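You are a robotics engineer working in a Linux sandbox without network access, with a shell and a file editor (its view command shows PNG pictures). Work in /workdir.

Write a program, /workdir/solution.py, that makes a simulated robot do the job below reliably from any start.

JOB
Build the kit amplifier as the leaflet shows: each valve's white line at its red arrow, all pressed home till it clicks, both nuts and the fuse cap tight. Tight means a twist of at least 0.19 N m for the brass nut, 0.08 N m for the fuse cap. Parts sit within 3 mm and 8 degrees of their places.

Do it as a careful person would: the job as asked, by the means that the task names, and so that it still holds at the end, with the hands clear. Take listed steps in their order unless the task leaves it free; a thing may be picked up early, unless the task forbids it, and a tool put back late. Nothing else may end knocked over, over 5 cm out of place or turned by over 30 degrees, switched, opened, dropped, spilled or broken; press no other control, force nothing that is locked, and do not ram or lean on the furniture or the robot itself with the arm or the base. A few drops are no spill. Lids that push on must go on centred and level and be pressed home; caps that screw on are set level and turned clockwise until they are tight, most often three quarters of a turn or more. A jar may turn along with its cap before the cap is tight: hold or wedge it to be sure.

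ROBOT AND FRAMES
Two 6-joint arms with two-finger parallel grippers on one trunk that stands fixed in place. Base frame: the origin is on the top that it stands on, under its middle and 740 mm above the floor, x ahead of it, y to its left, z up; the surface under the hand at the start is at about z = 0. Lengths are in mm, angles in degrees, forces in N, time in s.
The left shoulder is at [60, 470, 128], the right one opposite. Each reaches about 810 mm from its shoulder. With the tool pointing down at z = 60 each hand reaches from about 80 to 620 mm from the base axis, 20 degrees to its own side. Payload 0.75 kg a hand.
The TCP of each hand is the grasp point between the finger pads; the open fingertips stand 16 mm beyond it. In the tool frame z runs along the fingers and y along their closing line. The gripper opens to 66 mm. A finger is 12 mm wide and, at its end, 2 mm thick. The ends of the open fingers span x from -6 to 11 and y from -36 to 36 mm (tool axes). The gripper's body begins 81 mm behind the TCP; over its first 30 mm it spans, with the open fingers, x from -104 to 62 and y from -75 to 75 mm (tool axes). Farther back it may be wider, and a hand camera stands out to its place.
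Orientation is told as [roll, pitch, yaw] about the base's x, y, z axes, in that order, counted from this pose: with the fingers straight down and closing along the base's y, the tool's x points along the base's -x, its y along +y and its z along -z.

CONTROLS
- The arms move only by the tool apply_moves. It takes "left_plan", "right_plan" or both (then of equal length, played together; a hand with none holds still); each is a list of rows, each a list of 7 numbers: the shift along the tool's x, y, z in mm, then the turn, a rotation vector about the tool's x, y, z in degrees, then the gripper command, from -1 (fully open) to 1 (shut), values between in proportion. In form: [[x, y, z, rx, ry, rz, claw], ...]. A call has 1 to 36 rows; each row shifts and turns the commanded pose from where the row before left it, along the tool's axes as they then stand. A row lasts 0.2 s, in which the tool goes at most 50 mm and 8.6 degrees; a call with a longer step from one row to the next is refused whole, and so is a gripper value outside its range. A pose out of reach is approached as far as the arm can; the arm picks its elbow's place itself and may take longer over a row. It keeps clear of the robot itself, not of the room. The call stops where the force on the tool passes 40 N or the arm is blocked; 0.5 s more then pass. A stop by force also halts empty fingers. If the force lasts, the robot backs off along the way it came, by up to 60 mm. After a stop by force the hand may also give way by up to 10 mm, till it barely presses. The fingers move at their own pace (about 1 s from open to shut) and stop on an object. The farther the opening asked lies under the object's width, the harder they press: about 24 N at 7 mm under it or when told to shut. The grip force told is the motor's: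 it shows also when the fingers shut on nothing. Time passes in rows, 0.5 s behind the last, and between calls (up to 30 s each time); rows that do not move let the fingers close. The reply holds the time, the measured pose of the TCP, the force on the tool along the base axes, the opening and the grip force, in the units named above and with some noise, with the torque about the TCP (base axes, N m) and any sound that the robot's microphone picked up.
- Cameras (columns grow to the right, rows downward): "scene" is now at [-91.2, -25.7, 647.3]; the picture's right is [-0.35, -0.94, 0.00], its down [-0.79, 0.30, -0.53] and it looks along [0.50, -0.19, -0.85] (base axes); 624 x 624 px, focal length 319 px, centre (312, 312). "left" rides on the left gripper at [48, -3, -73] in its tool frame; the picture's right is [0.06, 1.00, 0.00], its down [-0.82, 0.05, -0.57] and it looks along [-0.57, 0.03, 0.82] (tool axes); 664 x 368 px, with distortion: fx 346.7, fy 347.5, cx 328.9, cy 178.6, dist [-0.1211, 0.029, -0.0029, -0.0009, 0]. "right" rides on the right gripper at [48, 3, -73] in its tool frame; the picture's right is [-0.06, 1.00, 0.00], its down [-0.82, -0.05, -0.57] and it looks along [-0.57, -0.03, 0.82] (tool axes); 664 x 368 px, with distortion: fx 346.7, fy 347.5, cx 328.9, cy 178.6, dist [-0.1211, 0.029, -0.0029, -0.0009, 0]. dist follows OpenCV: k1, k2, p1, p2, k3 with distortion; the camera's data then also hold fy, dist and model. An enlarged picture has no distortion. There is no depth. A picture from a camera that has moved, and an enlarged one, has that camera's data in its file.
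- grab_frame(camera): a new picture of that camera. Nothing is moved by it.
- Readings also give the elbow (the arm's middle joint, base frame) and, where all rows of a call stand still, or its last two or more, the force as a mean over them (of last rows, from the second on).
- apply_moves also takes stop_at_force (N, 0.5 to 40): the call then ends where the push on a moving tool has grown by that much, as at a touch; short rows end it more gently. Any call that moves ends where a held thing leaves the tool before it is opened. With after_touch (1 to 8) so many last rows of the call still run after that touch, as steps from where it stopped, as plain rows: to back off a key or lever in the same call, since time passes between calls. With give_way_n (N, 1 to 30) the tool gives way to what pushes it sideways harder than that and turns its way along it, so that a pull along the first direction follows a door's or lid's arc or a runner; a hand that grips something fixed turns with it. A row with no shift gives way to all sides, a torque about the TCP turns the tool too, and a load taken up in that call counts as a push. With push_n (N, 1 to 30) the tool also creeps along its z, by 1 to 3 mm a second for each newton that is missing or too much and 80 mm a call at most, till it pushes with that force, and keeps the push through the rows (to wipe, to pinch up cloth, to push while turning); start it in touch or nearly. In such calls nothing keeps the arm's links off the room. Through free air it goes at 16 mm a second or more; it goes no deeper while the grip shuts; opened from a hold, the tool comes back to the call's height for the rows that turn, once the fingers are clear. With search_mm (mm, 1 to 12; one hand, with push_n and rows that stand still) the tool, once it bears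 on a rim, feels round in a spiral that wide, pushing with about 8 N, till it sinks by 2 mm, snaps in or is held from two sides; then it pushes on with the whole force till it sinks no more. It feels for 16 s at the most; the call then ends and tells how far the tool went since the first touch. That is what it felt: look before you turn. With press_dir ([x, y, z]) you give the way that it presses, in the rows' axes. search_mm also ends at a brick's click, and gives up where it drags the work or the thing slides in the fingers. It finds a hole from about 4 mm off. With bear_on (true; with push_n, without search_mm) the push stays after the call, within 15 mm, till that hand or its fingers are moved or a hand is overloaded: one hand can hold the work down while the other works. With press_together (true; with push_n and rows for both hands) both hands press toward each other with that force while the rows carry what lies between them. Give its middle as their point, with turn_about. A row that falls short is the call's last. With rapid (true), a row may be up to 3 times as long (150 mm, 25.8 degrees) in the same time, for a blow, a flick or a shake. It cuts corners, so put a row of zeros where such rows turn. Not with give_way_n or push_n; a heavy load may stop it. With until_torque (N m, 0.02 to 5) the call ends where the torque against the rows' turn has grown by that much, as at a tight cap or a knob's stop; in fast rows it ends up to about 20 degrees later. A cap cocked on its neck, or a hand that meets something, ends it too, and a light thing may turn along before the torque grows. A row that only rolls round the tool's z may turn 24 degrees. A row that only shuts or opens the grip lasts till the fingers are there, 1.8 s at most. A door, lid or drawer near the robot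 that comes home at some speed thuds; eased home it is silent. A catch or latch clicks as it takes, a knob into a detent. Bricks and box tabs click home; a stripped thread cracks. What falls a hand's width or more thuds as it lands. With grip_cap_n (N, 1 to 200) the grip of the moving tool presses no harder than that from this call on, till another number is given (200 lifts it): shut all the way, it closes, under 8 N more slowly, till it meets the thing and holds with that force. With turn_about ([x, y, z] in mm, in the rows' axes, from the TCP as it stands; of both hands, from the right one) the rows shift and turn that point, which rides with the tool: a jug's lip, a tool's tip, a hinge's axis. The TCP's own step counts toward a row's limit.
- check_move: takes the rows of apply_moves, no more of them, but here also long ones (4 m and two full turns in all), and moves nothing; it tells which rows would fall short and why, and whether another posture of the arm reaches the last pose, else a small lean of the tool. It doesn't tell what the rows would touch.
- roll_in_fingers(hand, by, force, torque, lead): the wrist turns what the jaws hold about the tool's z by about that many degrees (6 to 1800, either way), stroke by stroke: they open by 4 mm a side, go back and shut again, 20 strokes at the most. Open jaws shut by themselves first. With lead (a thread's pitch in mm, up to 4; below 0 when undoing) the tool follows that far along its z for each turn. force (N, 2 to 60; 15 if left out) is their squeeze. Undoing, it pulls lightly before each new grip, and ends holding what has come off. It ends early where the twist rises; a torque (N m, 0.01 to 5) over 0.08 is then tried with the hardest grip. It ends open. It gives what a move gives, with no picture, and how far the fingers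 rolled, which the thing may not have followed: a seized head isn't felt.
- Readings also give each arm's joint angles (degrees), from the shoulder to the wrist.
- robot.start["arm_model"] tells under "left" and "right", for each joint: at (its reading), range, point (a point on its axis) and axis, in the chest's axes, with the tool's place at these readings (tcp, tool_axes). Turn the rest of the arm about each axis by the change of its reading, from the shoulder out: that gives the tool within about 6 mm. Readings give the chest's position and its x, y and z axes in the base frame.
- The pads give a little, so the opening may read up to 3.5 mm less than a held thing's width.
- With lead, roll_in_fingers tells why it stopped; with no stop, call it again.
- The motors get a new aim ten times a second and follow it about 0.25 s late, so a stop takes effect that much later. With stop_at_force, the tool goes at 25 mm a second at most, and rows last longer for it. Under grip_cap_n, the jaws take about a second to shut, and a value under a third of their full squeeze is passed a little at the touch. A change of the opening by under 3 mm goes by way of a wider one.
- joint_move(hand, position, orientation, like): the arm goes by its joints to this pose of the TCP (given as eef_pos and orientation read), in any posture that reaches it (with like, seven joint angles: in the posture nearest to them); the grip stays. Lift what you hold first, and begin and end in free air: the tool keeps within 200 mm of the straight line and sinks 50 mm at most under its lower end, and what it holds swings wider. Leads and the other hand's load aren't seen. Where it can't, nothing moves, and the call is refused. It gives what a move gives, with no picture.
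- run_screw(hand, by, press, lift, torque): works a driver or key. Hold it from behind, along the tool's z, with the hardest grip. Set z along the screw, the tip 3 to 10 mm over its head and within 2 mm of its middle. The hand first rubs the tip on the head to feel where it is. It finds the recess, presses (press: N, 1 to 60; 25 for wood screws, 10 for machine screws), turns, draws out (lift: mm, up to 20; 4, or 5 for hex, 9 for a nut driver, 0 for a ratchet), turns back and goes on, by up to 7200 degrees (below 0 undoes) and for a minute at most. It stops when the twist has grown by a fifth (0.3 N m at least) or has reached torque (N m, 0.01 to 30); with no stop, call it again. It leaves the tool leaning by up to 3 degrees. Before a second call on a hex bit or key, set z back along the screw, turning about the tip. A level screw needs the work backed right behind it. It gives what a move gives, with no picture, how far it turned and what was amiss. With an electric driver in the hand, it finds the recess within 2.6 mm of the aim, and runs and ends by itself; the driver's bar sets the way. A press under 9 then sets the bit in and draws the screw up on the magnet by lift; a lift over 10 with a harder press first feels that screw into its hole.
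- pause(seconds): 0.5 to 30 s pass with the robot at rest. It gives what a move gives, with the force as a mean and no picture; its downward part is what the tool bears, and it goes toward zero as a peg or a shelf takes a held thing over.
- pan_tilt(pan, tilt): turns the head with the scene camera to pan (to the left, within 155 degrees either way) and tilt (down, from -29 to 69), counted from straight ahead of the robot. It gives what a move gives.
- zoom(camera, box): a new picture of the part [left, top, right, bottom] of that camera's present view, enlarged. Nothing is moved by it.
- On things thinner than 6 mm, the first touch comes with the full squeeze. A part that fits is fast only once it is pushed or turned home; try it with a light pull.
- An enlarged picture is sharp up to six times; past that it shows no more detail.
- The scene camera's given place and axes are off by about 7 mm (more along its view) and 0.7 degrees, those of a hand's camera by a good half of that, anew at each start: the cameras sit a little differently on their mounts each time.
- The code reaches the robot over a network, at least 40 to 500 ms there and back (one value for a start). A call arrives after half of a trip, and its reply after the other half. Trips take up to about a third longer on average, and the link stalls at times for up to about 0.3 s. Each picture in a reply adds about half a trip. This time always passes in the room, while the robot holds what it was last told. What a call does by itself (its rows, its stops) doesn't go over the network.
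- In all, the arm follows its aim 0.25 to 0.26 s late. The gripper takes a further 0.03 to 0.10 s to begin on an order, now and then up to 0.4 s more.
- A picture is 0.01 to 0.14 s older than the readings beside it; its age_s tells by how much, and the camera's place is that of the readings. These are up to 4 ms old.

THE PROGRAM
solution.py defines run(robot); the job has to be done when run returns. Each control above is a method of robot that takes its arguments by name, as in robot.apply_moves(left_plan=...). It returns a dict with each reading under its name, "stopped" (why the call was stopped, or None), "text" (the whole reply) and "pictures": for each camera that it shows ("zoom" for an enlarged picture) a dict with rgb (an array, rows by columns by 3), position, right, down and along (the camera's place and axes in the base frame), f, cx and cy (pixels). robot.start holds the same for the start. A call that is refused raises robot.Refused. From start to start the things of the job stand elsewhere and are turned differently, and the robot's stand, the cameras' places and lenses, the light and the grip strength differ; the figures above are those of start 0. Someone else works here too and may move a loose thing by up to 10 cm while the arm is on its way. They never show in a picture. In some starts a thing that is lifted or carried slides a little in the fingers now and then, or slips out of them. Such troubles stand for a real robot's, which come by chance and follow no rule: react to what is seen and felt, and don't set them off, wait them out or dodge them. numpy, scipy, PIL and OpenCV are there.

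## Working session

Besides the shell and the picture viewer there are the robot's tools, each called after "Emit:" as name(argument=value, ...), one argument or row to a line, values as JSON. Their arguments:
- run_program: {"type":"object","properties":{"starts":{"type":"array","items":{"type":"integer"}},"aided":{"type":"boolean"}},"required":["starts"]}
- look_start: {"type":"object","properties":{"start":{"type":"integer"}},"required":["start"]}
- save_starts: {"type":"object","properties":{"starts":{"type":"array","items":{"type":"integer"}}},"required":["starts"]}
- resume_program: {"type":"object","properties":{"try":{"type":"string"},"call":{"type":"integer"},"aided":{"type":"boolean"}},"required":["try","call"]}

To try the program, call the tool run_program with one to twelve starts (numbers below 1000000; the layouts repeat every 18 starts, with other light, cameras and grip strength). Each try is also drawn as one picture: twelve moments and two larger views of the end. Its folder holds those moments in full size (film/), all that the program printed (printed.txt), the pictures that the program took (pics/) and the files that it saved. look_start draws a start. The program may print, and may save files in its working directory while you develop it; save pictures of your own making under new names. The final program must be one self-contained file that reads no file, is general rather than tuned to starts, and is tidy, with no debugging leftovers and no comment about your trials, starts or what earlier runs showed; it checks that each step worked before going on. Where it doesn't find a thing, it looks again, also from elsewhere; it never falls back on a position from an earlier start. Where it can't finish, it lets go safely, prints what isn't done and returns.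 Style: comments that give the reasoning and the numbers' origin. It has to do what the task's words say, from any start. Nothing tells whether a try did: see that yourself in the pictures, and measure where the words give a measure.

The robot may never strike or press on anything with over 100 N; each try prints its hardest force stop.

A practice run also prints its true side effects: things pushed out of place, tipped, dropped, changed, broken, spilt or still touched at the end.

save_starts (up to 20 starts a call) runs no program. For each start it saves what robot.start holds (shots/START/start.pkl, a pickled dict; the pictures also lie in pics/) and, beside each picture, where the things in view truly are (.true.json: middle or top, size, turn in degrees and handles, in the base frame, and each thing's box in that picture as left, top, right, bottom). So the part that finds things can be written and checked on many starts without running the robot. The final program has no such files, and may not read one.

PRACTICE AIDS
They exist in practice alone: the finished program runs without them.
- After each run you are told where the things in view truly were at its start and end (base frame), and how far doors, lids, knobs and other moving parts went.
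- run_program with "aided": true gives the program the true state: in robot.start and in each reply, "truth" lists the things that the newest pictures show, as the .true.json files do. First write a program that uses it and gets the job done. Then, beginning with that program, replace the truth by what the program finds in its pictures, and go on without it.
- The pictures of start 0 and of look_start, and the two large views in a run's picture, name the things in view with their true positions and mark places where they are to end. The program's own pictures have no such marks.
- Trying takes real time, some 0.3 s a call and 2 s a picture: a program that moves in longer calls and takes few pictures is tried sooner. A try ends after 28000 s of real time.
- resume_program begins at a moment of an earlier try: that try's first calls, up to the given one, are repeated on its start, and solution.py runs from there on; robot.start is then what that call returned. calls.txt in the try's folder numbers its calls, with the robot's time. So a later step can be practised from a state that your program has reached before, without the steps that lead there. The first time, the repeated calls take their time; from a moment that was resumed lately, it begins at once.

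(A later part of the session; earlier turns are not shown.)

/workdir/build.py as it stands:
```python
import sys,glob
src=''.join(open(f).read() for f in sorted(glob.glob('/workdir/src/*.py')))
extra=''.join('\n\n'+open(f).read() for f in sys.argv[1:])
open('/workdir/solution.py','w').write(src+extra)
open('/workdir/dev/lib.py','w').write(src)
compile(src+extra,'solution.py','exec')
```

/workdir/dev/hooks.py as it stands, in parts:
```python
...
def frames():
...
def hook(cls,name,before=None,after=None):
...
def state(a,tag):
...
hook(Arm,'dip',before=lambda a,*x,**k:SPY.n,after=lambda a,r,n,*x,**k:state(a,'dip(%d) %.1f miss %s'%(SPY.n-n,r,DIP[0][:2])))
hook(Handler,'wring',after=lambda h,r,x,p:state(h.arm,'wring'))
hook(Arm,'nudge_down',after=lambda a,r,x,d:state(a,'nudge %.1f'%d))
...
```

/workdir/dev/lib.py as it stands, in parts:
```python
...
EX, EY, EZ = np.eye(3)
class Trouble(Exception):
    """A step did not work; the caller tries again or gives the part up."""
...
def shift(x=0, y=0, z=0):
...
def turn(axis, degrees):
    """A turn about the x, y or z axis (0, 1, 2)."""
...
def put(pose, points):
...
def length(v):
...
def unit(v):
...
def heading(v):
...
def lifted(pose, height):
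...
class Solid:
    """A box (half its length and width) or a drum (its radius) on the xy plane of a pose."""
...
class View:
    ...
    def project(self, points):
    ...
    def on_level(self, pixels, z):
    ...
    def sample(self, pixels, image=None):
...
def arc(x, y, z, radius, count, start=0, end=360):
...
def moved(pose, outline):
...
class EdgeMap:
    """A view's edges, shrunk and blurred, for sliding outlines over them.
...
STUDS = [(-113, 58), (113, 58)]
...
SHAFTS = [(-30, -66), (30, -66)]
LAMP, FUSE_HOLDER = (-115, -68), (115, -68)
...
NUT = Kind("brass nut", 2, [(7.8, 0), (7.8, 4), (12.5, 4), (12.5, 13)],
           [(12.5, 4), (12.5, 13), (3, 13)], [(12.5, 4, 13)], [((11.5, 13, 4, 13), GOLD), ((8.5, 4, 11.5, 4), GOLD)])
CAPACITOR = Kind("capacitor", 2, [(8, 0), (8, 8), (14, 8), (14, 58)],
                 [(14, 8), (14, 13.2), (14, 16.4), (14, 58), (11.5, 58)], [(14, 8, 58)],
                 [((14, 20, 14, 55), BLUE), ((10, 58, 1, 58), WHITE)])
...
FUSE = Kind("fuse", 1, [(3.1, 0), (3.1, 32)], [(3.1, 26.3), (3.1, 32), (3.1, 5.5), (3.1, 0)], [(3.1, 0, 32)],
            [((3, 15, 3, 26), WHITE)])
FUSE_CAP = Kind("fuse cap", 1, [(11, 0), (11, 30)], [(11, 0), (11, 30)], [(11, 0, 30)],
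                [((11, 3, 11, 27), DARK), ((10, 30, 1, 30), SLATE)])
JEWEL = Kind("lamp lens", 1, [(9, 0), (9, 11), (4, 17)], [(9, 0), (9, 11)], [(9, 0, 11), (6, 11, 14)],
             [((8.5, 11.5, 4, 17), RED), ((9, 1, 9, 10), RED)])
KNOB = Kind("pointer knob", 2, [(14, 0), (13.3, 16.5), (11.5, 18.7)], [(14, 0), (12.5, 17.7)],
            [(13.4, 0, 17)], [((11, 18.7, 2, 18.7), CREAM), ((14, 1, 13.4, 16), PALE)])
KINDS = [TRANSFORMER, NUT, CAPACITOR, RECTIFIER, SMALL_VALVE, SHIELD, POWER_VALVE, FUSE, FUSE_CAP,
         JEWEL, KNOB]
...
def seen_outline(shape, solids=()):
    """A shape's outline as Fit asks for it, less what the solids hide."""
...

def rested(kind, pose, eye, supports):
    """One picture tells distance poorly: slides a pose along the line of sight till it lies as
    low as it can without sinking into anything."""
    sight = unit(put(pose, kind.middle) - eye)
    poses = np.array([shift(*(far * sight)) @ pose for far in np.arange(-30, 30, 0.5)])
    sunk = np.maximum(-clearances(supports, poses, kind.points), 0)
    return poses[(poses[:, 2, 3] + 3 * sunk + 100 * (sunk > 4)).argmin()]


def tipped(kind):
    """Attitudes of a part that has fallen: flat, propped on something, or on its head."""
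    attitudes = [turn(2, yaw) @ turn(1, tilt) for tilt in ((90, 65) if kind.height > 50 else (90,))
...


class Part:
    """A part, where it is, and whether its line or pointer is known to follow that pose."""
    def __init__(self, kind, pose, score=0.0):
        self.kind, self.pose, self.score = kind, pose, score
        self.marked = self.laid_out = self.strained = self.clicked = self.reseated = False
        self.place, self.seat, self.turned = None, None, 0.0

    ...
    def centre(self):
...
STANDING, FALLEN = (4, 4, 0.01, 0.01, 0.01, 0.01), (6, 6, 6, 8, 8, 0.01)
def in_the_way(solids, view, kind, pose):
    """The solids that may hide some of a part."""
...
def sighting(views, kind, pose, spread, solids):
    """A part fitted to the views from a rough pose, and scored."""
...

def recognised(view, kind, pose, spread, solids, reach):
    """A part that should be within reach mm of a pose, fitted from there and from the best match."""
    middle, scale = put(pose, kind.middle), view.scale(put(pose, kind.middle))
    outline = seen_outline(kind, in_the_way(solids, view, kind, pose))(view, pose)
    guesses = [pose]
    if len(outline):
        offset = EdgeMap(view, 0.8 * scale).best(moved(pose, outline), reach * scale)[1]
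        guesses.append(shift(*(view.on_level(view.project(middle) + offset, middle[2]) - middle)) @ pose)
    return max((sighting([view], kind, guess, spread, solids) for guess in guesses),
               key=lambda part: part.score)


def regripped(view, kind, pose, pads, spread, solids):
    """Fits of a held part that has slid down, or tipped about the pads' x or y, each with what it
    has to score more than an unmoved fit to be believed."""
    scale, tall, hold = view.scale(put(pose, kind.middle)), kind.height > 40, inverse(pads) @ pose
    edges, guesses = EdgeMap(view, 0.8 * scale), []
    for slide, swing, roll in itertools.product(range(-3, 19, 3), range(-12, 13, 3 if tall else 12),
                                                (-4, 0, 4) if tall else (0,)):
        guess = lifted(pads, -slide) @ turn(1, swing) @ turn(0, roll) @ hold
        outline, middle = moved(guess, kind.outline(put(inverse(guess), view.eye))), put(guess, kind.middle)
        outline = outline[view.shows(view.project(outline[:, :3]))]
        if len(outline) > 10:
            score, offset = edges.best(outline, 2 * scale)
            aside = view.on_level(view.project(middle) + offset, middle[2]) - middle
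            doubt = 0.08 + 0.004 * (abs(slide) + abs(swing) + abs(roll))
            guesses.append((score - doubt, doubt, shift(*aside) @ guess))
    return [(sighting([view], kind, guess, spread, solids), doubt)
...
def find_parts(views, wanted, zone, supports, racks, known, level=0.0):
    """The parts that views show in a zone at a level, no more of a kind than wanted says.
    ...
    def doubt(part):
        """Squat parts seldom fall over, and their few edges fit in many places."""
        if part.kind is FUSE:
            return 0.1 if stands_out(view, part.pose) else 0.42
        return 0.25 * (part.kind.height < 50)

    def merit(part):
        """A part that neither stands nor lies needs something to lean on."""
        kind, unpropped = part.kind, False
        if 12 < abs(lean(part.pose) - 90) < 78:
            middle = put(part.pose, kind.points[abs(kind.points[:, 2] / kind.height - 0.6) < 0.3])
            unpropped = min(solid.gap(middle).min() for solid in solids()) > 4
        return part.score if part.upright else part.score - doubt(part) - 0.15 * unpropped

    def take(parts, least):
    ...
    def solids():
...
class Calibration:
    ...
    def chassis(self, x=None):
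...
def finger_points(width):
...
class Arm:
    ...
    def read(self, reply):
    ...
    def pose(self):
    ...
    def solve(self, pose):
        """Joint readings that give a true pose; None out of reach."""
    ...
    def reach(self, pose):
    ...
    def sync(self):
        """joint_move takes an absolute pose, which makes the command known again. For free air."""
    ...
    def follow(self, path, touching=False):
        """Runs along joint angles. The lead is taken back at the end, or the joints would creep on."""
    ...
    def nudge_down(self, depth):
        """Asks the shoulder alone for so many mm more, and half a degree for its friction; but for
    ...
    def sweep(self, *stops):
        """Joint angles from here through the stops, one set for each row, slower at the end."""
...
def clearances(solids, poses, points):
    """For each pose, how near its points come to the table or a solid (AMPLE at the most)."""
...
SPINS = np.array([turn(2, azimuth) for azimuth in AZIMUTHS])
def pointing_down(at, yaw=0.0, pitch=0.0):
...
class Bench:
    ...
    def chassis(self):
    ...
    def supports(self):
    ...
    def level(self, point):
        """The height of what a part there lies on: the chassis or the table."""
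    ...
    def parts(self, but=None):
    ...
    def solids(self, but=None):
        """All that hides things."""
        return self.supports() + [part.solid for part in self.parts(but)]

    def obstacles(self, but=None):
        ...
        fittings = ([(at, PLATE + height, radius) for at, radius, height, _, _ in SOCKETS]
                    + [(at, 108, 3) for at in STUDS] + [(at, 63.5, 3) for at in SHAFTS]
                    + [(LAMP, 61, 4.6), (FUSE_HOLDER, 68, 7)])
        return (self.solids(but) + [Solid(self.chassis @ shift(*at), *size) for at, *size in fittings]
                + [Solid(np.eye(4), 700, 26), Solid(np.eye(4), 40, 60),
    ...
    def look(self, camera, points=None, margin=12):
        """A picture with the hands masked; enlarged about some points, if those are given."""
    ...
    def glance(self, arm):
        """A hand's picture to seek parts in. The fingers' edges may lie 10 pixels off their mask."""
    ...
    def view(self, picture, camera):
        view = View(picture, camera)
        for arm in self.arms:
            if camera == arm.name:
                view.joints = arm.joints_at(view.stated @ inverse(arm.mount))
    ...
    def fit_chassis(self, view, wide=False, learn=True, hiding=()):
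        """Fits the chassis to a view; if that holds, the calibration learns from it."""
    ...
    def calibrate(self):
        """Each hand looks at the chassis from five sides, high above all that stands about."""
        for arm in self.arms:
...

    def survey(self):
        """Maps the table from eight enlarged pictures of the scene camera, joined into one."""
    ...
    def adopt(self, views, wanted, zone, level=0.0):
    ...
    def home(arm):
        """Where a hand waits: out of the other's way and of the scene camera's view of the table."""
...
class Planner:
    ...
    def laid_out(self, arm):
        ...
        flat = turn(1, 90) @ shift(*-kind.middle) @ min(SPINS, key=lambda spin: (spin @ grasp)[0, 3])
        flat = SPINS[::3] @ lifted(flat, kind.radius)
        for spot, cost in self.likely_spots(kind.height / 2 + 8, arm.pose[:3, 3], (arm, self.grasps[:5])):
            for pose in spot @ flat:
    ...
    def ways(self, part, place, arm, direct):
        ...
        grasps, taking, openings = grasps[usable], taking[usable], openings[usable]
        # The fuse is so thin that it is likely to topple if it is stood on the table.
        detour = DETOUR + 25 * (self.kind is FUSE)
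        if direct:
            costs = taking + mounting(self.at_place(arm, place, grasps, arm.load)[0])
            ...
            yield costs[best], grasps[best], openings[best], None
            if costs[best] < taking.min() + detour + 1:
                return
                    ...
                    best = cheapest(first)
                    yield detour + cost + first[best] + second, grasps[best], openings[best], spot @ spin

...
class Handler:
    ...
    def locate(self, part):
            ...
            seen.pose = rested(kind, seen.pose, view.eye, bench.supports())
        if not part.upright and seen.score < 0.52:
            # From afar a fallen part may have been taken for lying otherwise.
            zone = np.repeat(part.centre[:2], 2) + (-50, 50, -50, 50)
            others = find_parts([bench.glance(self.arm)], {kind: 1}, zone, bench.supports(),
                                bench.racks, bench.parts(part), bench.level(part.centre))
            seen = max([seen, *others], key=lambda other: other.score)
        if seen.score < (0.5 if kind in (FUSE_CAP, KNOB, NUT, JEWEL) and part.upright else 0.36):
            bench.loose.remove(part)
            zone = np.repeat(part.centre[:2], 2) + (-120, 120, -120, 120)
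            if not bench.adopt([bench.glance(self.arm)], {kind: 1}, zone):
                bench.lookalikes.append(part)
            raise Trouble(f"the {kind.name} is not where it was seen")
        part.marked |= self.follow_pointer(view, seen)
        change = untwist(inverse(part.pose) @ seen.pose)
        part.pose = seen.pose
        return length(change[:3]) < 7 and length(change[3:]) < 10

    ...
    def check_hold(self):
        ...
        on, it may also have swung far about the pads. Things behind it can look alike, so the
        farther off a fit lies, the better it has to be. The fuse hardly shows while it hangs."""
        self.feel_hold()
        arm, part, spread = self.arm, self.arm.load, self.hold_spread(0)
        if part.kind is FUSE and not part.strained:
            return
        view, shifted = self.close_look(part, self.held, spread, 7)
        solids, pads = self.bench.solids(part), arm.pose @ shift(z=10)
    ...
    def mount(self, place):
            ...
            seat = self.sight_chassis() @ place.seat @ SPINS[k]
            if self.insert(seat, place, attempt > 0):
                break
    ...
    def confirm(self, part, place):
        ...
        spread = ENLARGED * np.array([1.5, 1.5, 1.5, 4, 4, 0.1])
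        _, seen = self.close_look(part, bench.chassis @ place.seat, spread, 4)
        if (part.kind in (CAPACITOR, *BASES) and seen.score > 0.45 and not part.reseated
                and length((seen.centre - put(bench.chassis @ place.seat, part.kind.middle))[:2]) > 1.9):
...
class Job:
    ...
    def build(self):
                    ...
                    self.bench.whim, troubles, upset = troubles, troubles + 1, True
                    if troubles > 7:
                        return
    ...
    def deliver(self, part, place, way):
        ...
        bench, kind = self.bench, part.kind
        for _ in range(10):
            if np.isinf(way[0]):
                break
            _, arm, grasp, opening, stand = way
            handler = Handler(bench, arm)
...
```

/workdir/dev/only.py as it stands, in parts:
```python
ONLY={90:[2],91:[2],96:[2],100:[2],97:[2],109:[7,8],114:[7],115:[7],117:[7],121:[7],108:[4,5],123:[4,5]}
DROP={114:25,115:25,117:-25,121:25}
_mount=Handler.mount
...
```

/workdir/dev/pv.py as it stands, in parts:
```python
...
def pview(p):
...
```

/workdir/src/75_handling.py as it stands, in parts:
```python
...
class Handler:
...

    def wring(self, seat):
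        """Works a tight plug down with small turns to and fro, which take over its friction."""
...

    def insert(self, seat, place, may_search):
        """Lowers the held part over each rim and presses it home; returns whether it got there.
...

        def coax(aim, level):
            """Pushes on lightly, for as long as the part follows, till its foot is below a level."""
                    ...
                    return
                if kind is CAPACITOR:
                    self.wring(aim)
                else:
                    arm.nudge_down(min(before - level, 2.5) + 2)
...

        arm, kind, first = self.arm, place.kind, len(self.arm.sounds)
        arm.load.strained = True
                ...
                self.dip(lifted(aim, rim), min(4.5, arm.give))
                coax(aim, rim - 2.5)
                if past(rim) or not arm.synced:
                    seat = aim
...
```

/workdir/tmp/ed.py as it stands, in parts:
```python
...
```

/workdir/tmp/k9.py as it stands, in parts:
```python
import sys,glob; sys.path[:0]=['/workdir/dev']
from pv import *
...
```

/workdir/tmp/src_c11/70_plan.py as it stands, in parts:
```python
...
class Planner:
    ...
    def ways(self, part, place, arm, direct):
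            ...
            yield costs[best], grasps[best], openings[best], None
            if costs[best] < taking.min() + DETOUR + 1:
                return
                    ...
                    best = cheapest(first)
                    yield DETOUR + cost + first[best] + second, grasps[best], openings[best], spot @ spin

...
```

View /workdir/tmp/v.png

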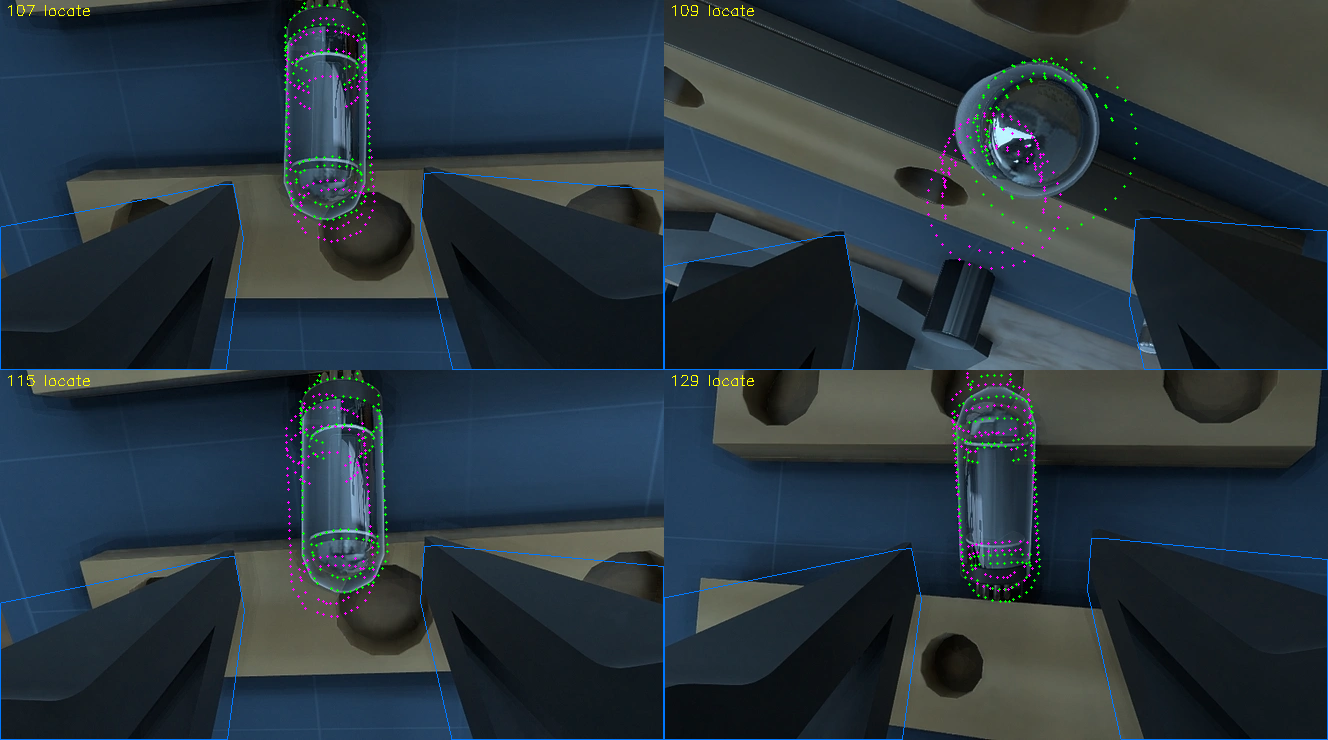

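```bash
cd /workdir; cp -r src tmp/src_c12; cat > tmp/e40.py <<'EOF'
from ed import *
# rested
span(FI,'def rested(','def tipped(','''def rested(kind, pose, eye, supports):
    """One picture tells distance poorly: slides a pose along the line of sight till it lies as
    low as it can without sinking into anything. The supports' sides may be 4 mm off."""
    sight, fars = unit(put(pose, kind.middle) - eye), np.arange(-30, 30, 0.5)
    poses = np.array([shift(*(far * sight)) @ pose for far in fars])
    sunk = np.maximum(-np.max([clearances(supports, shift(*aside) @ poses, kind.points)
                               for aside in arc(0, 0, 0, 4, 6)[:, :3]], 0), 0)
    return poses[(poses[:, 2, 3] + 0.25 * abs(fars) + 3 * sunk + 100 * (sunk > 5)).argmin()]


''')
span(FI,'def recognised(','def regripped(','''def recognised(view, kind, pose, spread, solids, reach):
    """A part that should be within reach mm of a pose, fitted from there and from the best match.
    A rack's hole can match better than the part does: so if the fit is poor, a wide reach is
    searched once more, a ninth at a time."""
    def matched(x, y, reach):
        middle = put(shift(x, y) @ pose, kind.middle)
        offset = edges.best(moved(shift(x, y) @ pose, outline), reach * scale)[1]
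        return shift(*view.on_level(view.project(middle) + offset, middle[2]) - middle + (x, y, 0)) @ pose

    def best(guesses):
        return max((sighting([view], kind, guess, spread, solids) for guess in guesses),
                   key=lambda part: part.score)

    scale = view.scale(put(pose, kind.middle))
    outline = seen_outline(kind, in_the_way(solids, view, kind, pose))(view, pose)
    if not len(outline):
        return best([pose])
    edges = EdgeMap(view, 0.8 * scale)
    part = best([pose, matched(0, 0, reach)])
    if part.score < 0.45 and reach > 10:
        asides = np.array([-2, 0, 2]) * reach / 3
        part = max(part, best(matched(x, y, reach / 3) for x in asides for y in asides),
                   key=lambda part: part.score)
    return part


''')
sub(FI,'''        self.marked = self.laid_out = self.strained = self.clicked = self.reseated = False
''','''        self.marked = self.laid_out = self.strained = self.clicked = self.reseated = self.doubted = False
''')
sub(FI,'''        """A part that neither stands nor lies needs something to lean on."""
        kind, unpropped = part.kind, False
''','''        """A part that neither stands nor lies needs something to lean on. Any small ring looks like
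        a standing fuse, which is likely only in a rack's hole (4 mm up)."""
        kind, unpropped = part.kind, False
''')
sub(FI,'''        return part.score if part.upright else part.score - doubt(part) - 0.15 * unpropped
''','''        if part.upright:
            return part.score - 0.15 * (kind is FUSE and part.pose[2, 3] < level + 2)
        return part.score - doubt(part) - 0.15 * unpropped
''')
# locate
span(H,'''        if not part.upright and seen.score < 0.52:''','''        part.marked |= self.follow_pointer(view, seen)
        change''','''        if not part.upright and seen.score < 0.52:
            # From afar a fallen part may have been taken for lying otherwise.
            whole, zone = bench.glance(self.arm), np.repeat(part.centre[:2], 2) + (-50, 50, -50, 50)
            score = sighting([whole], kind, seen.pose, FALLEN, bench.solids(part)).score
            for other in find_parts([whole], {kind: 1}, zone, bench.supports(), bench.racks,
                                    bench.parts(part), bench.level(part.centre)):
                seen = other if other.score > score + 0.05 or seen.score < 0.36 else seen
        if seen.score < (0.5 if kind in (FUSE_CAP, KNOB, NUT, JEWEL) and part.upright else 0.36):
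            bench.loose.remove(part)
            zone = np.repeat(part.centre[:2], 2) + (-120, 120, -120, 120)
            if not bench.adopt([bench.glance(self.arm)], {kind: 1}, zone):
                # If something of it showed, it gets one more look, from another side.
                (bench.lookalikes if part.doubted or seen.score < 0.2 else bench.loose).append(part)
                part.doubted = True
            raise Trouble(f"the {kind.name} is not where it was seen")
''')
sub(H,'''The fuse hardly shows while it hangs."""''','''The fingers hide the fuse."""''')
sub(H,'''        if part.kind is FUSE and not part.strained:
            return
''','''        if part.kind is FUSE:
            return
''')
sub(H,'''        _, seen = self.close_look(part, bench.chassis @ place.seat, spread, 4)
''','''        view, seen = self.close_look(part, bench.chassis @ place.seat, spread, 4)
        if part.kind is FUSE and view.sample(view.project(put(seen.pose, 32 * EZ)), view.rgb).mean() < 30:
            # The empty holder's hole has the outline of the fuse's end, but that reads 50 and more.
            seen.score = 0.0
''')
sub(H,'''            if self.insert(seat, place, attempt > 0):''','''            if self.insert(seat, place, attempt > (kind is FUSE)):''')
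# planner
sub(PL,'''        # The fuse is so thin that it is likely to topple if it is stood on the table.
        detour = DETOUR + 25 * (self.kind is FUSE)
''','')
sub(PL,'taking.min() + detour + 1','taking.min() + DETOUR + 1')
sub(PL,'yield detour + cost','yield DETOUR + cost')
sub(PL,'''        flat = SPINS[::3] @ lifted(flat, kind.radius)
''','''        # A part that is thinner than the fingertips is let go just above the table.
        tips = put(flat @ grasp, finger_points(2 * kind.radius))[:, 2].min()
        flat = SPINS[::3] @ lifted(flat, max(kind.radius, 1.3 - tips))
''')
# bench
sub(B,'''        return self.supports() + [part.solid for part in self.parts(but)]
''','''        return (self.supports() + [Solid(self.chassis @ shift(*FUSE_HOLDER), 68, 6.5)]
                + [part.solid for part in self.parts(but)])
''')
sub(B,'''                    + [(at, 108, 3) for at in STUDS] + [(at, 63.5, 3) for at in SHAFTS]
                    + [(LAMP, 61, 4.6), (FUSE_HOLDER, 68, 7)])
''','''                    + [(at, 108, 3) for at in STUDS] + [(at, 63.5, 3) for at in SHAFTS] + [(LAMP, 61, 4.6)])
''')
span(B,'''        for arm in self.arms:
            middle, good = self.chassis[:3, 3], 0''','''    def survey(''','''        sides = [(0, 0, 220, 90), (60, 0, 190, 70), (0, -25, 190, 110), (-60, 0, 190, 70), (0, 15, 200, 70),
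                 (30, -12, 240, 110), (-30, -12, 240, 110), (0, 0, 260, 120), (0, -12, 180, 80)]
        for arm in self.arms:
            middle, good = self.chassis[:3, 3], 0
            for tried, (aside, pitch, height, back) in enumerate(sides):
                yaw = heading(middle - arm.shoulder) + aside
                way = (middle - put(turn(2, yaw), back * EX) - arm.shoulder) * (1, 1, 0)
                at = arm.shoulder * (1, 1, 0) + unit(way) * min(length(way), 470) + height * EZ
                q = arm.solve(pointing_down(at, yaw, pitch))
                if q is not None and (tried < 5 or good < 4):
                    arm.sync()
                    arm.follow(arm.sweep(q))
                    good += self.fit_chassis(self.look(arm.name), wide=good < 3).sound
            arm.follow(arm.sweep(arm.reach(self.home(arm))))
            if good < 3:
                raise Trouble(f"the {arm.name} hand's camera does not make out the chassis")

''')
sub(B,'''        """Each hand looks at the chassis from five sides, high above all that stands about."""''','''        """Each hand looks at the chassis from five sides, high above all that stands about; from
        more if some of those show it poorly."""''')
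# job
sub(J,'if troubles > 7:','if troubles > 11:')
sub(J,'''        for _ in range(10):
            if np.isinf(way[0]):
                break
''','''        for moves in range(16):
            if np.isinf(way[0]) or moves > 9 and not way[1].load:
                break
''')
EOF
cd tmp && python3 e40.py && cd .. && python3 build.py && python3 - <<'EOF'
import sys; sys.path[:0]=['/workdir/dev','/workdir/tmp']
from st import *
np.set_printoptions(precision=1,suppress=True)
b=from_state('024_start108',94); P=load('024_start108')
for n in (89,107,109,111,113,115,117,120,123,126):
    p=[p for p in P if p['n']==n][-1]; v=pview(p); k=KINDS[p['kind']]; pose=p['seen']
    r=rested(k,pose,v.eye,b.supports())
    print(n,'seen',put(pose,k.middle),'%.2f'%p['score'],'rested',put(r,k.middle))
    g=[q for q in P if q['n']==n+1 and q['tag']=='glance']
    if g:
        w=pview(g[0]); w.covered=cv2.dilate(w.covered,np.ones((25,25))); part=min(b.loose+[Part(k,r)],key=lambda q:length(q.centre-put(r,k.middle))+1000*(q.kind is not k))
        others=[q for q in b.parts() if length(q.centre-put(r,k.middle))>25]
        sol=b.supports()+[q.solid for q in others]
        print('    own %.2f'%sighting([w],k,r,FALLEN,sol).score,[('%.2f'%o.score,o.centre,o.pose[:3,2]*100) for o in find_parts([w],{k:1},np.repeat(put(r,k.middle)[:2],2)+(-50,50,-50,50),b.supports(),b.racks,others,0)])
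EOF
python3 tmp/k9.py 2>&1 | grep "start115\|start73\|start121"
```

```text
89 seen [ 358.2 -518.5   18.6] 0.50 rested [ 358.2 -518.5   18.1]
    own 0.64 [('0.46', array([ 362.1, -518.1,   20.7]), array([-100. ,    1.1,   -1.8]))]
107 seen [ 358.2 -517.5   19.5] 0.59 rested [ 358.3 -517.5   19. ]
109 seen [ 381.  -518.3   28.8] 0.54 rested [ 365.  -521.2   19.9]
111 seen [ 358.  -517.6   19.2] 0.59 rested [ 358.  -517.6   18.7]
113 seen [ 386.1 -517.9   32. ] 0.53 rested [ 364.1 -521.6   19.6]
115 seen [ 357.9 -517.7   18.7] 0.62 rested [ 358.  -517.8   18.2]
117 seen [ 383.6 -515.3   27.9] 0.38 rested [ 367.6 -517.1   19.7]
    own 0.76 [('0.82', array([ 361.2, -520.7,   18. ]), array([88.4, 16.1, 44. ]))]
120 seen [ 359.  -517.    20.2] 0.33 rested [ 358.9 -517.7   15.8]
    own 0.34 [('0.52', array([ 356. , -517.2,   18.2]), array([ 98.1, -15.5, -11.7]))]
123 seen [ 385.3 -516.6   28.3] 0.35 rested [ 364.9 -517.9   18.8]
    own 0.80 [('0.80', array([ 360.4, -520.7,   18.7]), array([89.5, 15.8, 41.7]))]
126 seen [ 358.4 -519.3   20.5] 0.39 rested [ 358.1 -519.1   15. ]
    own 0.46 []
023_start73 875 locate 0.65 ['0.61', '0.61', '0.61'] lean 0 [310.0, -471.0, 20.0]
023_start73 937 locate -0.16 ['0.03', '0.03', '-0.17'] lean 0 [73.0, -269.0, 3.0]
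023_start73 958 locate -0.10 ['-0.01', '-0.01', '-0.09'] lean 0 [73.0, -269.0, 3.0]
023_start73 976 locate 0.06 ['0.07', '0.07', '-0.16'] lean 0 [73.0, -269.0, 3.0]
024_start115 41 locate 0.28 ['0.52', '0.52', '0.52'] lean 0 [310.0, -371.0, 20.0]
024_start115 55 locate 0.11 ['0.32', '0.32', '0.18'] lean 0 [310.0, -371.0, 20.0]
024_start115 69 locate -0.34 ['-0.28', '-0.28', '-0.28'] lean 80 None
024_start115 84 locate 0.03 ['0.09', '0.09', '-0.08'] lean 0 None
024_start115 140 locate 0.15 ['0.27', '0.27', '0.15'] lean 0 [310.0, -371.0, 20.0]
024_start115 180 locate -0.17 ['-0.13', '-0.13', '-0.32'] lean 0 [310.0, -371.0, 20.0]
024_start121 41 locate 0.53 ['0.51', '0.51', '0.51'] lean 0 [310.0, -371.0, 20.0]
024_start121 62 locate -0.35 ['-0.34', '-0.34', '-0.34'] lean 0 None
024_start121 76 locate 0.66 ['0.67', '0.67', '0.67'] lean 90 [284.0, -521.0, 3.0]
024_start121 101 confirm 0.22 ['0.23', '0.22', '0.22'] lean 0 [300.0, -171.0, 53.0]
024_start121 134 locate -0.36 ['-0.24', '-0.24', '-0.24'] lean 80 [300.0, -171.0, 53.0]
024_start121 149 locate 0.39 ['0.39', '0.39', '0.39'] lean 0 [300.0, -171.0, 53.0]
024_start121 152 locate 0.46 ['0.43', '0.43', '0.43'] lean 0 [300.0, -171.0, 53.0]
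024_start121 154 locate 0.44 ['0.43', '0.43', '0.43'] lean 0 [300.0, -171.0, 53.0]
024_start121 174 locate -0.23 ['-0.23', '-0.23', '-0.23'] lean 89 [300.0, -171.0, 53.0]
```

```bash
cd /workdir; for r in 90 91 96 100; do echo == $r; grep -E "MOUNT|dip\(|wring|lower|press |inserted|mounted|heard|TROUBLE" runs/024_start$r/log.txt | sed -E 's/ +/ /g' | cut -c1-170; done
```

```text
== 90
 103.5 #48 MOUNT capacitor [53. 62.]
 121.4 #58 dip(6) -2.2 miss [ 0.2 -0.3] [ 0.1 0.1 6. 0.5 -0.3 0.1] F [-1.3, -2.4, -1.8] [0.06, -0.07, 0.02] w 26.2 
 124.0 #59 [apply_moves] heard: snap
 124.0 #59 wring [ 0. -0. -0.3 -0.2 0.1 -0.1] F [-1.3, -0.9, 1.2] [0.03, 0.15, 0.0] w 26.2 
 124.0 #59 inserted True ['snap'] tool lean 0
 127.0 #63 mounted true-mine [0.2 0.2 0.5] yaw 22 tilt 1 z [51.0, 110.0] likeness 0.81
 149.2 #74 MOUNT capacitor [-53. 62.]
 166.6 #85 dip(8) -1.3 miss [1. 0.5] [-0.1 0.3 6.9 0. -0.2 -0.3] F [-0.5, 2.4, 0.3] [-0.09, 0.09, 0.01] w 26.5 
 169.2 #86 wring [ 5. -3.2 1.7 -0.7 -1.7 -0.2] F [0.2, -1.8, 9.1] [0.25, -0.13, -0.06] w 26.5 
 171.8 #87 wring [ 5.1 -3.2 1.5 -1.1 -1.9 -0.5] F [0.1, 3.7, 11.9] [0.21, -0.08, -0.2] w 26.5 
 173.6 #88 lower -2 [ 2.9 -1.5 2.4 -0.4 -0.6 -0. ] F [1.0, -4.0, 0.4] [-0.1, -0.07, 0.0] w 26.5 
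 175.4 #89 press 11 [ 4.5 -2.8 1.6 -0.9 -1.3 -0.2] F [0.31, -1.7, 8.84] [0.41, -0.01, -0.03] w 26.5 unsynced
 183.1 #90 [apply_moves] the left tool went since the first touch: [-1.4, 4.6, -1.0] | heard: snap | stopped in row 2 (left hand): it sank and bears again, or is held fro
 183.1 #90 press 8 {'search_mm': 5} [ 1.4 -0.8 0.8 -1.8 -2.3 -0.1] F [-0.32, 1.79, 9.62] [-0.17, 0.05, -0.01] w 26.5 unsynced
 183.1 #90 inserted True ['snap'] tool lean 28
 187.0 #95 mounted true-mine [ 0.1 -0.1 1.5] yaw -44 tilt 1 z [52.0, 110.0] likeness 0.72
== 91
 114.7 #52 MOUNT capacitor [-53. 62.]
 129.9 #61 dip(6) 1.5 miss [ 0.3 -0.2] [ 1.2 -0.9 9.7 0. -0.2 0.4] F [-1.8, 5.4, -2.8] [-0.19, -0.05, -0.07] w 26.8 
 132.7 #62 wring [ 4.3 -6.1 4.9 -1.4 -1.8 -0.2] F [3.9, -7.9, 7.0] [0.13, 0.0, -0.09] w 26.7 
 135.4 #63 wring [ 4.8 -6.6 4. -1.8 -1.9 -0.2] F [-0.7, 3.9, 2.9] [-0.26, 0.01, -0.02] w 26.7 
 138.2 #64 wring [ 4.3 -6.1 2.5 -1.5 -1.7 0. ] F [-3.2, 7.0, 4.3] [-0.19, -0.03, -0.03] w 26.7 
 141.0 #65 wring [ 4.6 -6.1 1.7 -1.7 -1.9 -0.4] F [-2.6, 7.1, 4.1] [-0.2, -0.07, -0.12] w 26.7 
 143.8 #66 wring [ 4.3 -5.5 0.9 -1.5 -2. -0.2] F [-1.6, 6.0, 2.8] [-0.17, -0.1, -0.12] w 26.7 
 146.6 #67 [apply_moves] heard: snap
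 146.6 #67 wring [ 4. -5.4 -0.2 -1.6 -2. -0.2] F [-2.1, 6.3, 2.8] [-0.17, 0.02, -0.16] w 26.7 
 146.6 #67 inserted True ['snap'] tool lean 15
 150.1 #71 mounted true-mine [ 0.3 -1.9 1.5] yaw 10 tilt 4 z [50.0, 111.0] likeness 0.50
 175.7 #82 dip(2) 0.8 miss [0. 0.2] F [-0.6, 1.7, 0.4] [0.03, 0.08, -0.07] w 26.5 
 199.7 #92 MOUNT capacitor [53. 62.]
 215.7 #99 dip(4) -1.7 miss [0.2 0. ] [ 0. -1.4 6.5 -0.3 0.1 0.2] F [-0.2, 0.4, 2.1] [-0.08, 0.02, -0.03] w 26.7 
 218.5 #100 wring [ 0. -1.7 3.7 -0.6 -0.1 -0.3] F [-0.7, -1.1, 6.0] [-0.21, 0.11, -0.12] w 26.7 
 221.3 #101 [apply_moves] heard: snap
 221.3 #101 wring [ 0. -1.6 1.1 -0.7 -0.1 -0.2] F [-1.9, -3.8, 3.9] [0.0, 0.05, -0.14] w 26.7 
 221.3 #101 inserted True ['snap'] tool lean 1
 224.6 #105 mounted true-mine [ 0. -0.8 1.5] yaw -30 tilt 1 z [52.0, 110.0] likeness 0.82
== 96
 108.2 #49 MOUNT capacitor [-53. 62.]
 121.2 #57 dip(5) -2.5 miss [-0.3 0.2] [ 0. -0.1 5.7 0.6 0.4 -0.4] F [0.4, 0.7, -1.9] [-0.06, -0.15, -0.02] w 26.2 
 124.0 #58 [apply_moves] heard: snap
 124.0 #58 wring [ 1.9 -3.5 -1. -0.8 -0.8 -0.3] F [-3.3, 6.5, 2.0] [-0.17, -0.02, -0.13] w 26.2 
 124.0 #58 inserted True ['snap'] tool lean 16
 127.0 #62 mounted true-mine [-0.1 -1.1 0.5] yaw 28 tilt 2 z [51.0, 110.0] likeness 0.67
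 153.2 #73 MOUNT capacitor [53. 62.]
 171.6 #84 dip(8) -1.4 miss [ 0.4 -0.8] [ 0. -0.8 6.8 0.2 0.6 -0.2] F [-3.7, -3.2, -2.4] [0.09, -0.14, -0.03] w 26.5 
 174.3 #85 [apply_moves] heard: snap
 174.3 #85 wring [ 0. -0.6 0.5 -0.1 -0.3 -0.2] F [-4.7, -4.7, 2.1] [0.01, -0.02, -0.15] w 26.5 
 174.3 #85 inserted True ['snap'] tool lean 13
 177.6 #89 mounted true-mine [ 1.2 -0.2 0.5] yaw -155 tilt 1 z [51.0, 110.0] likeness 0.70
== 100
 107.3 #53 MOUNT capacitor [-53. 62.]
 121.5 #62 dip(6) 1.2 miss [ 0.2 -0.1] [ 0.2 -0.3 9.4 -0.2 -0.2 0.1] F [-1.8, 2.2, 3.0] [0.14, 0.11, 0.02] w 26.5 
 124.3 #63 wring [ 4.1 -2.6 4.4 -0.8 -1.9 -0.2] F [-2.1, 2.8, 3.6] [-0.21, -0.1, -0.08] w 26.5 
 127.0 #64 wring [ 4.3 -2.5 3.5 -0.9 -2.4 -0.3] F [2.8, -2.8, 10.7] [0.18, 0.04, -0.04] w 26.5 
 129.7 #65 wring [ 4.1 -2.3 3.2 -0.9 -2.2 -0.3] F [-3.1, 6.0, 7.2] [-0.12, 0.01, -0.04] w 26.5 
 131.6 #66 lower -2 [ 3.3 -1.8 3.3 -0.6 -1.2 0.1] F [0.0, -2.3, 0.2] [-0.29, -0.09, 0.06] w 26.5 
 133.5 #67 press 11 [ 3.8 -2.1 3.1 -0.7 -1.7 0.1] F [1.45, -3.26, 9.56] [0.26, 0.23, 0.04] w 26.5 unsynced
 140.8 #68 [apply_moves] the left tool went since the first touch: [-2.1, 3.6, -1.0] | heard: snap | stopped in row 2 (left hand): it sank and bears again, or is held fro
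 140.8 #68 press 8 {'search_mm': 5} [ 0.8 -0.5 2.3 -0.8 -2.7 0.3] F [-1.4, 2.24, 10.46] [-0.06, 0.01, 0.01] w 26.5 unsynced
 140.8 #68 inserted True ['snap'] tool lean 14
 145.3 #73 mounted true-mine [-0.5 0.3 1.5] yaw 77 tilt 1 z [52.0, 110.0] likeness 0.76
 175.3 #87 dip(2) 1.5 miss [0.7 0.1] F [0.2, -0.3, 0.5] [0.12, 0.02, -0.01] w 26.3 
 200.6 #98 MOUNT capacitor [53. 62.]
 213.8 #104 dip(3) -1.9 miss [-0.4 0.2] [-0. 0.1 6.3 0.6 0.1 -0.7] F [-2.0, -2.8, -1.4] [0.06, -0.18, 0.02] w 26.3 
 216.6 #105 [apply_moves] heard: snap
 216.6 #105 wring [ 0.4 0.1 -0.1 -0.1 -0.2 -0.4] F [-3.1, -3.3, 3.7] [0.0, 0.03, -0.14] w 26.3 
 216.6 #105 inserted True ['snap'] tool lean 0
 220.4 #109 mounted true-mine [0.1 0. 0.5] yaw 77 tilt 0 z [51.0, 109.0] likeness 0.79
```

```bash
cd /workdir; cat > tmp/e41.py <<'EOF'
from ed import *
span(H,'    def wring(self, seat):','    def insert(','''    def wring(self, seat, level):
        """Works a tight plug down to a level with small turns to and fro, which take over its
        friction. A leaning hand gives way sideways under the push and cants the plug, so each
        round aims against what the last one showed of that."""
        arm, lead, first = self.arm, np.zeros(2), len(self.arm.sounds)
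        for _ in range(7):
            before = (self.held - seat)[:3, 3]
            if before[2] < level or "snap" in arm.sounds[first:] or not arm.synced:
                return
            lead = np.clip(lead - 0.7 * before[:2] * (length(before[:2]) > 2), -6, 6)
            goal = shift(*lead, before[2] - 1.5 * arm.give) @ seat
            arm.follow([arm.reach(self.tool_for(goal @ turn(2, degrees)))
                        for degrees in (6, 12, 6, 0, -6, -12, -6, 0)], touching=True)
            after = (self.held - seat)[:3, 3]
            if before[2] - after[2] < 0.7 and (length(after[:2]) < 2.5 or after[2] > 7):
                return

''')
span(H,'''        def coax(aim, level):''','''        arm, kind, first = self.arm, place.kind''','''        def coax(level):
            """Pushes on lightly, for as long as the part follows, till its foot is below a level."""
            for _ in range(6):
                before = height()
                if before < level or heard("snap") or not arm.synced:
                    return
                arm.nudge_down(min(before - level, 2.5) + 2)
                if before - height() < 0.7:
                    return

''')
sub(H,'''                coax(aim, rim - 2.5)
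''','''                if kind is not CAPACITOR:
                    coax(rim - 2.5)
                elif not heard("snap"):
                    self.wring(aim, -3)
''')
sub(H,'''        if kind is CAPACITOR:
            coax(seat, -3)
''','')
EOF
cd tmp && python3 e41.py && cd .. && sed -i 's/def wring(self, seat, level):/def wring(self, seat):/; s/Works a tight plug down to a level with/Works a tight plug home with/; s/if before\[2\] < level or "snap"/if before[2] < -3 or "snap"/; s/self.wring(aim, -3)/self.wring(aim)/' src/75_handling.py && sed -n '/def wring/,/def mount/p' src/75_handling.py
```

```text
    def wring(self, seat):
        """Works a tight plug home with small turns to and fro, which take over its
        friction. A leaning hand gives way sideways under the push and cants the plug, so each
        round aims against what the last one showed of that."""
        arm, lead, first = self.arm, np.zeros(2), len(self.arm.sounds)
        for _ in range(7):
            before = (self.held - seat)[:3, 3]
            if before[2] < -3 or "snap" in arm.sounds[first:] or not arm.synced:
                return
            lead = np.clip(lead - 0.7 * before[:2] * (length(before[:2]) > 2), -6, 6)
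            goal = shift(*lead, before[2] - 1.5 * arm.give) @ seat
            arm.follow([arm.reach(self.tool_for(goal @ turn(2, degrees)))
                        for degrees in (6, 12, 6, 0, -6, -12, -6, 0)], touching=True)
            after = (self.held - seat)[:3, 3]
            if before[2] - after[2] < 0.7 and (length(after[:2]) < 2.5 or after[2] > 7):
                return

    def insert(self, seat, place, may_search):
        """Lowers the held part over each rim and presses it home; returns whether it got there.

        A part that catches on a rim is tried all round the aim, with a light touch each time. The
        robot's own search comes last, as it can make a tall part swing in the fingers.
        """
        def height():
            return (self.held - seat)[2, 3]

        def heard(sound):
            return sound in arm.sounds[first:]

        def feel_in():
            reply = arm.press(8, 2, search_mm=5)
            return "two sides" in (reply["stopped"] or "") and length((self.held - seat)[:2, 3]) < 4

        def past(rim):
            return height() < rim - 2.5 or heard("snap")

        def coax(level):
            """Pushes on lightly, for as long as the part follows, till its foot is below a level."""
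            for _ in range(6):
                before = height()
                if before < level or heard("snap") or not arm.synced:
                    return
                arm.nudge_down(min(before - level, 2.5) + 2)
                if before - height() < 0.7:
                    return

        arm, kind, first = self.arm, place.kind, len(self.arm.sounds)
        arm.load.strained = True
        for rim in place.rims:
            for aside in ASIDES if arm.synced else ():
                aim = shift(*aside[0] * arm.pose[:2, 0] + aside[1] * arm.pose[:2, 1]) @ seat
                self.dip(lifted(aim, rim), min(4.5, arm.give))
                if kind is not CAPACITOR:
                    coax(rim - 2.5)
                elif not heard("snap"):
                    self.wring(aim)
                if past(rim) or not arm.synced:
                    seat = aim
                    break
                if height() > rim + 2:
                    # It bears on the rim sooner than it should, so it hangs lower in the fingers.
                    arm.hold = inverse(arm.pose) @ lifted(self.held, rim - height())
                arm.undip(3)
            else:
                if arm.synced and may_search:
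                    self.dip(lifted(seat, rim), min(3, arm.give))
            if not past(rim) and not (may_search and (feel_in() or past(rim))):
                return False
        if kind is SHIELD and arm.synced and not heard("snap"):
            self.lower(seat, 1.5, 2)
        if kind is SHIELD and heard("pop") and height() < 6:
            # It has rocked its valve loose, which has to click again before the shield does.
            return True
        if arm.synced and not heard("snap"):
            self.lower(seat, -2.5, 2 if rim < 20 else 4)
        for _ in range(4):
            before = height()
            if heard("snap"):
                break
            arm.press(11 if kind in LATCHED else 6)
            if before - height() < 2:
                break
        if kind not in LATCHED:
            # A part that has slid in the fingers is home at another height: then its hole tells.
            return -2.5 < height() < 2.5 or feel_in() and height() < 8
        if not heard("snap"):
            feel_in()
        if not heard("snap"):
            arm.press(16)
        arm.load.clicked = heard("snap")
        return arm.load.clicked

    def mount(self, place):
```

```bash
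cd /workdir; python3 - <<'EOF'
import sys; sys.path.insert(0,'tmp')
from ed import *
sub('dev/hooks.py',"hook(Handler,'wring',after=lambda h,r,x,p:state(h.arm,'wring'))","hook(Arm,'follow',after=lambda a,r,x,*p,**k:state(a,'wring') if 'wring' in [f.f_code.co_name for f in frames()][:3] else None)")
sub('dev/only.py',open('dev/only.py').read().split('\n')[0],'ONLY={}')
sub('dev/only.py','DROP={114:25,115:25,117:-25,121:25}','DROP={135:25,142:-25}')
sub(H,'''        """Works a tight plug home with small turns to and fro, which take over its
        friction. A leaning hand gives way sideways under the push and cants the plug, so each
        round aims against what the last one showed of that."""''','''        """Works a tight plug home with small turns to and fro, which take over its friction. A
        leaning hand gives way sideways under the push and cants the plug, so each round aims
        against what the last one showed of that."""''')
sub(H,'''                if kind is not CAPACITOR:
                    coax(rim - 2.5)
                elif not heard("snap"):
                    self.wring(aim)
''','''                if kind is CAPACITOR and not heard("snap"):
                    self.wring(aim)
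                else:
                    coax(rim - 2.5)
''')
EOF
python3 build.py && python3 tmp/lint.py | tail -5; python3 tmp/p1.py 18 25 2>&1 | tail -12 | cut -c1-200; python3 build.py dev/hooks.py dev/only.py
```

```text
unused local near stroke
unused local foot steps
unused local rims steps
unused globals ['EY', 'run']
long lines []
18 31s relays 4 
25 35s relays 4 small valve 8: r^6/9 v60@75,-155 r^12/9 in 12 c0.9
```

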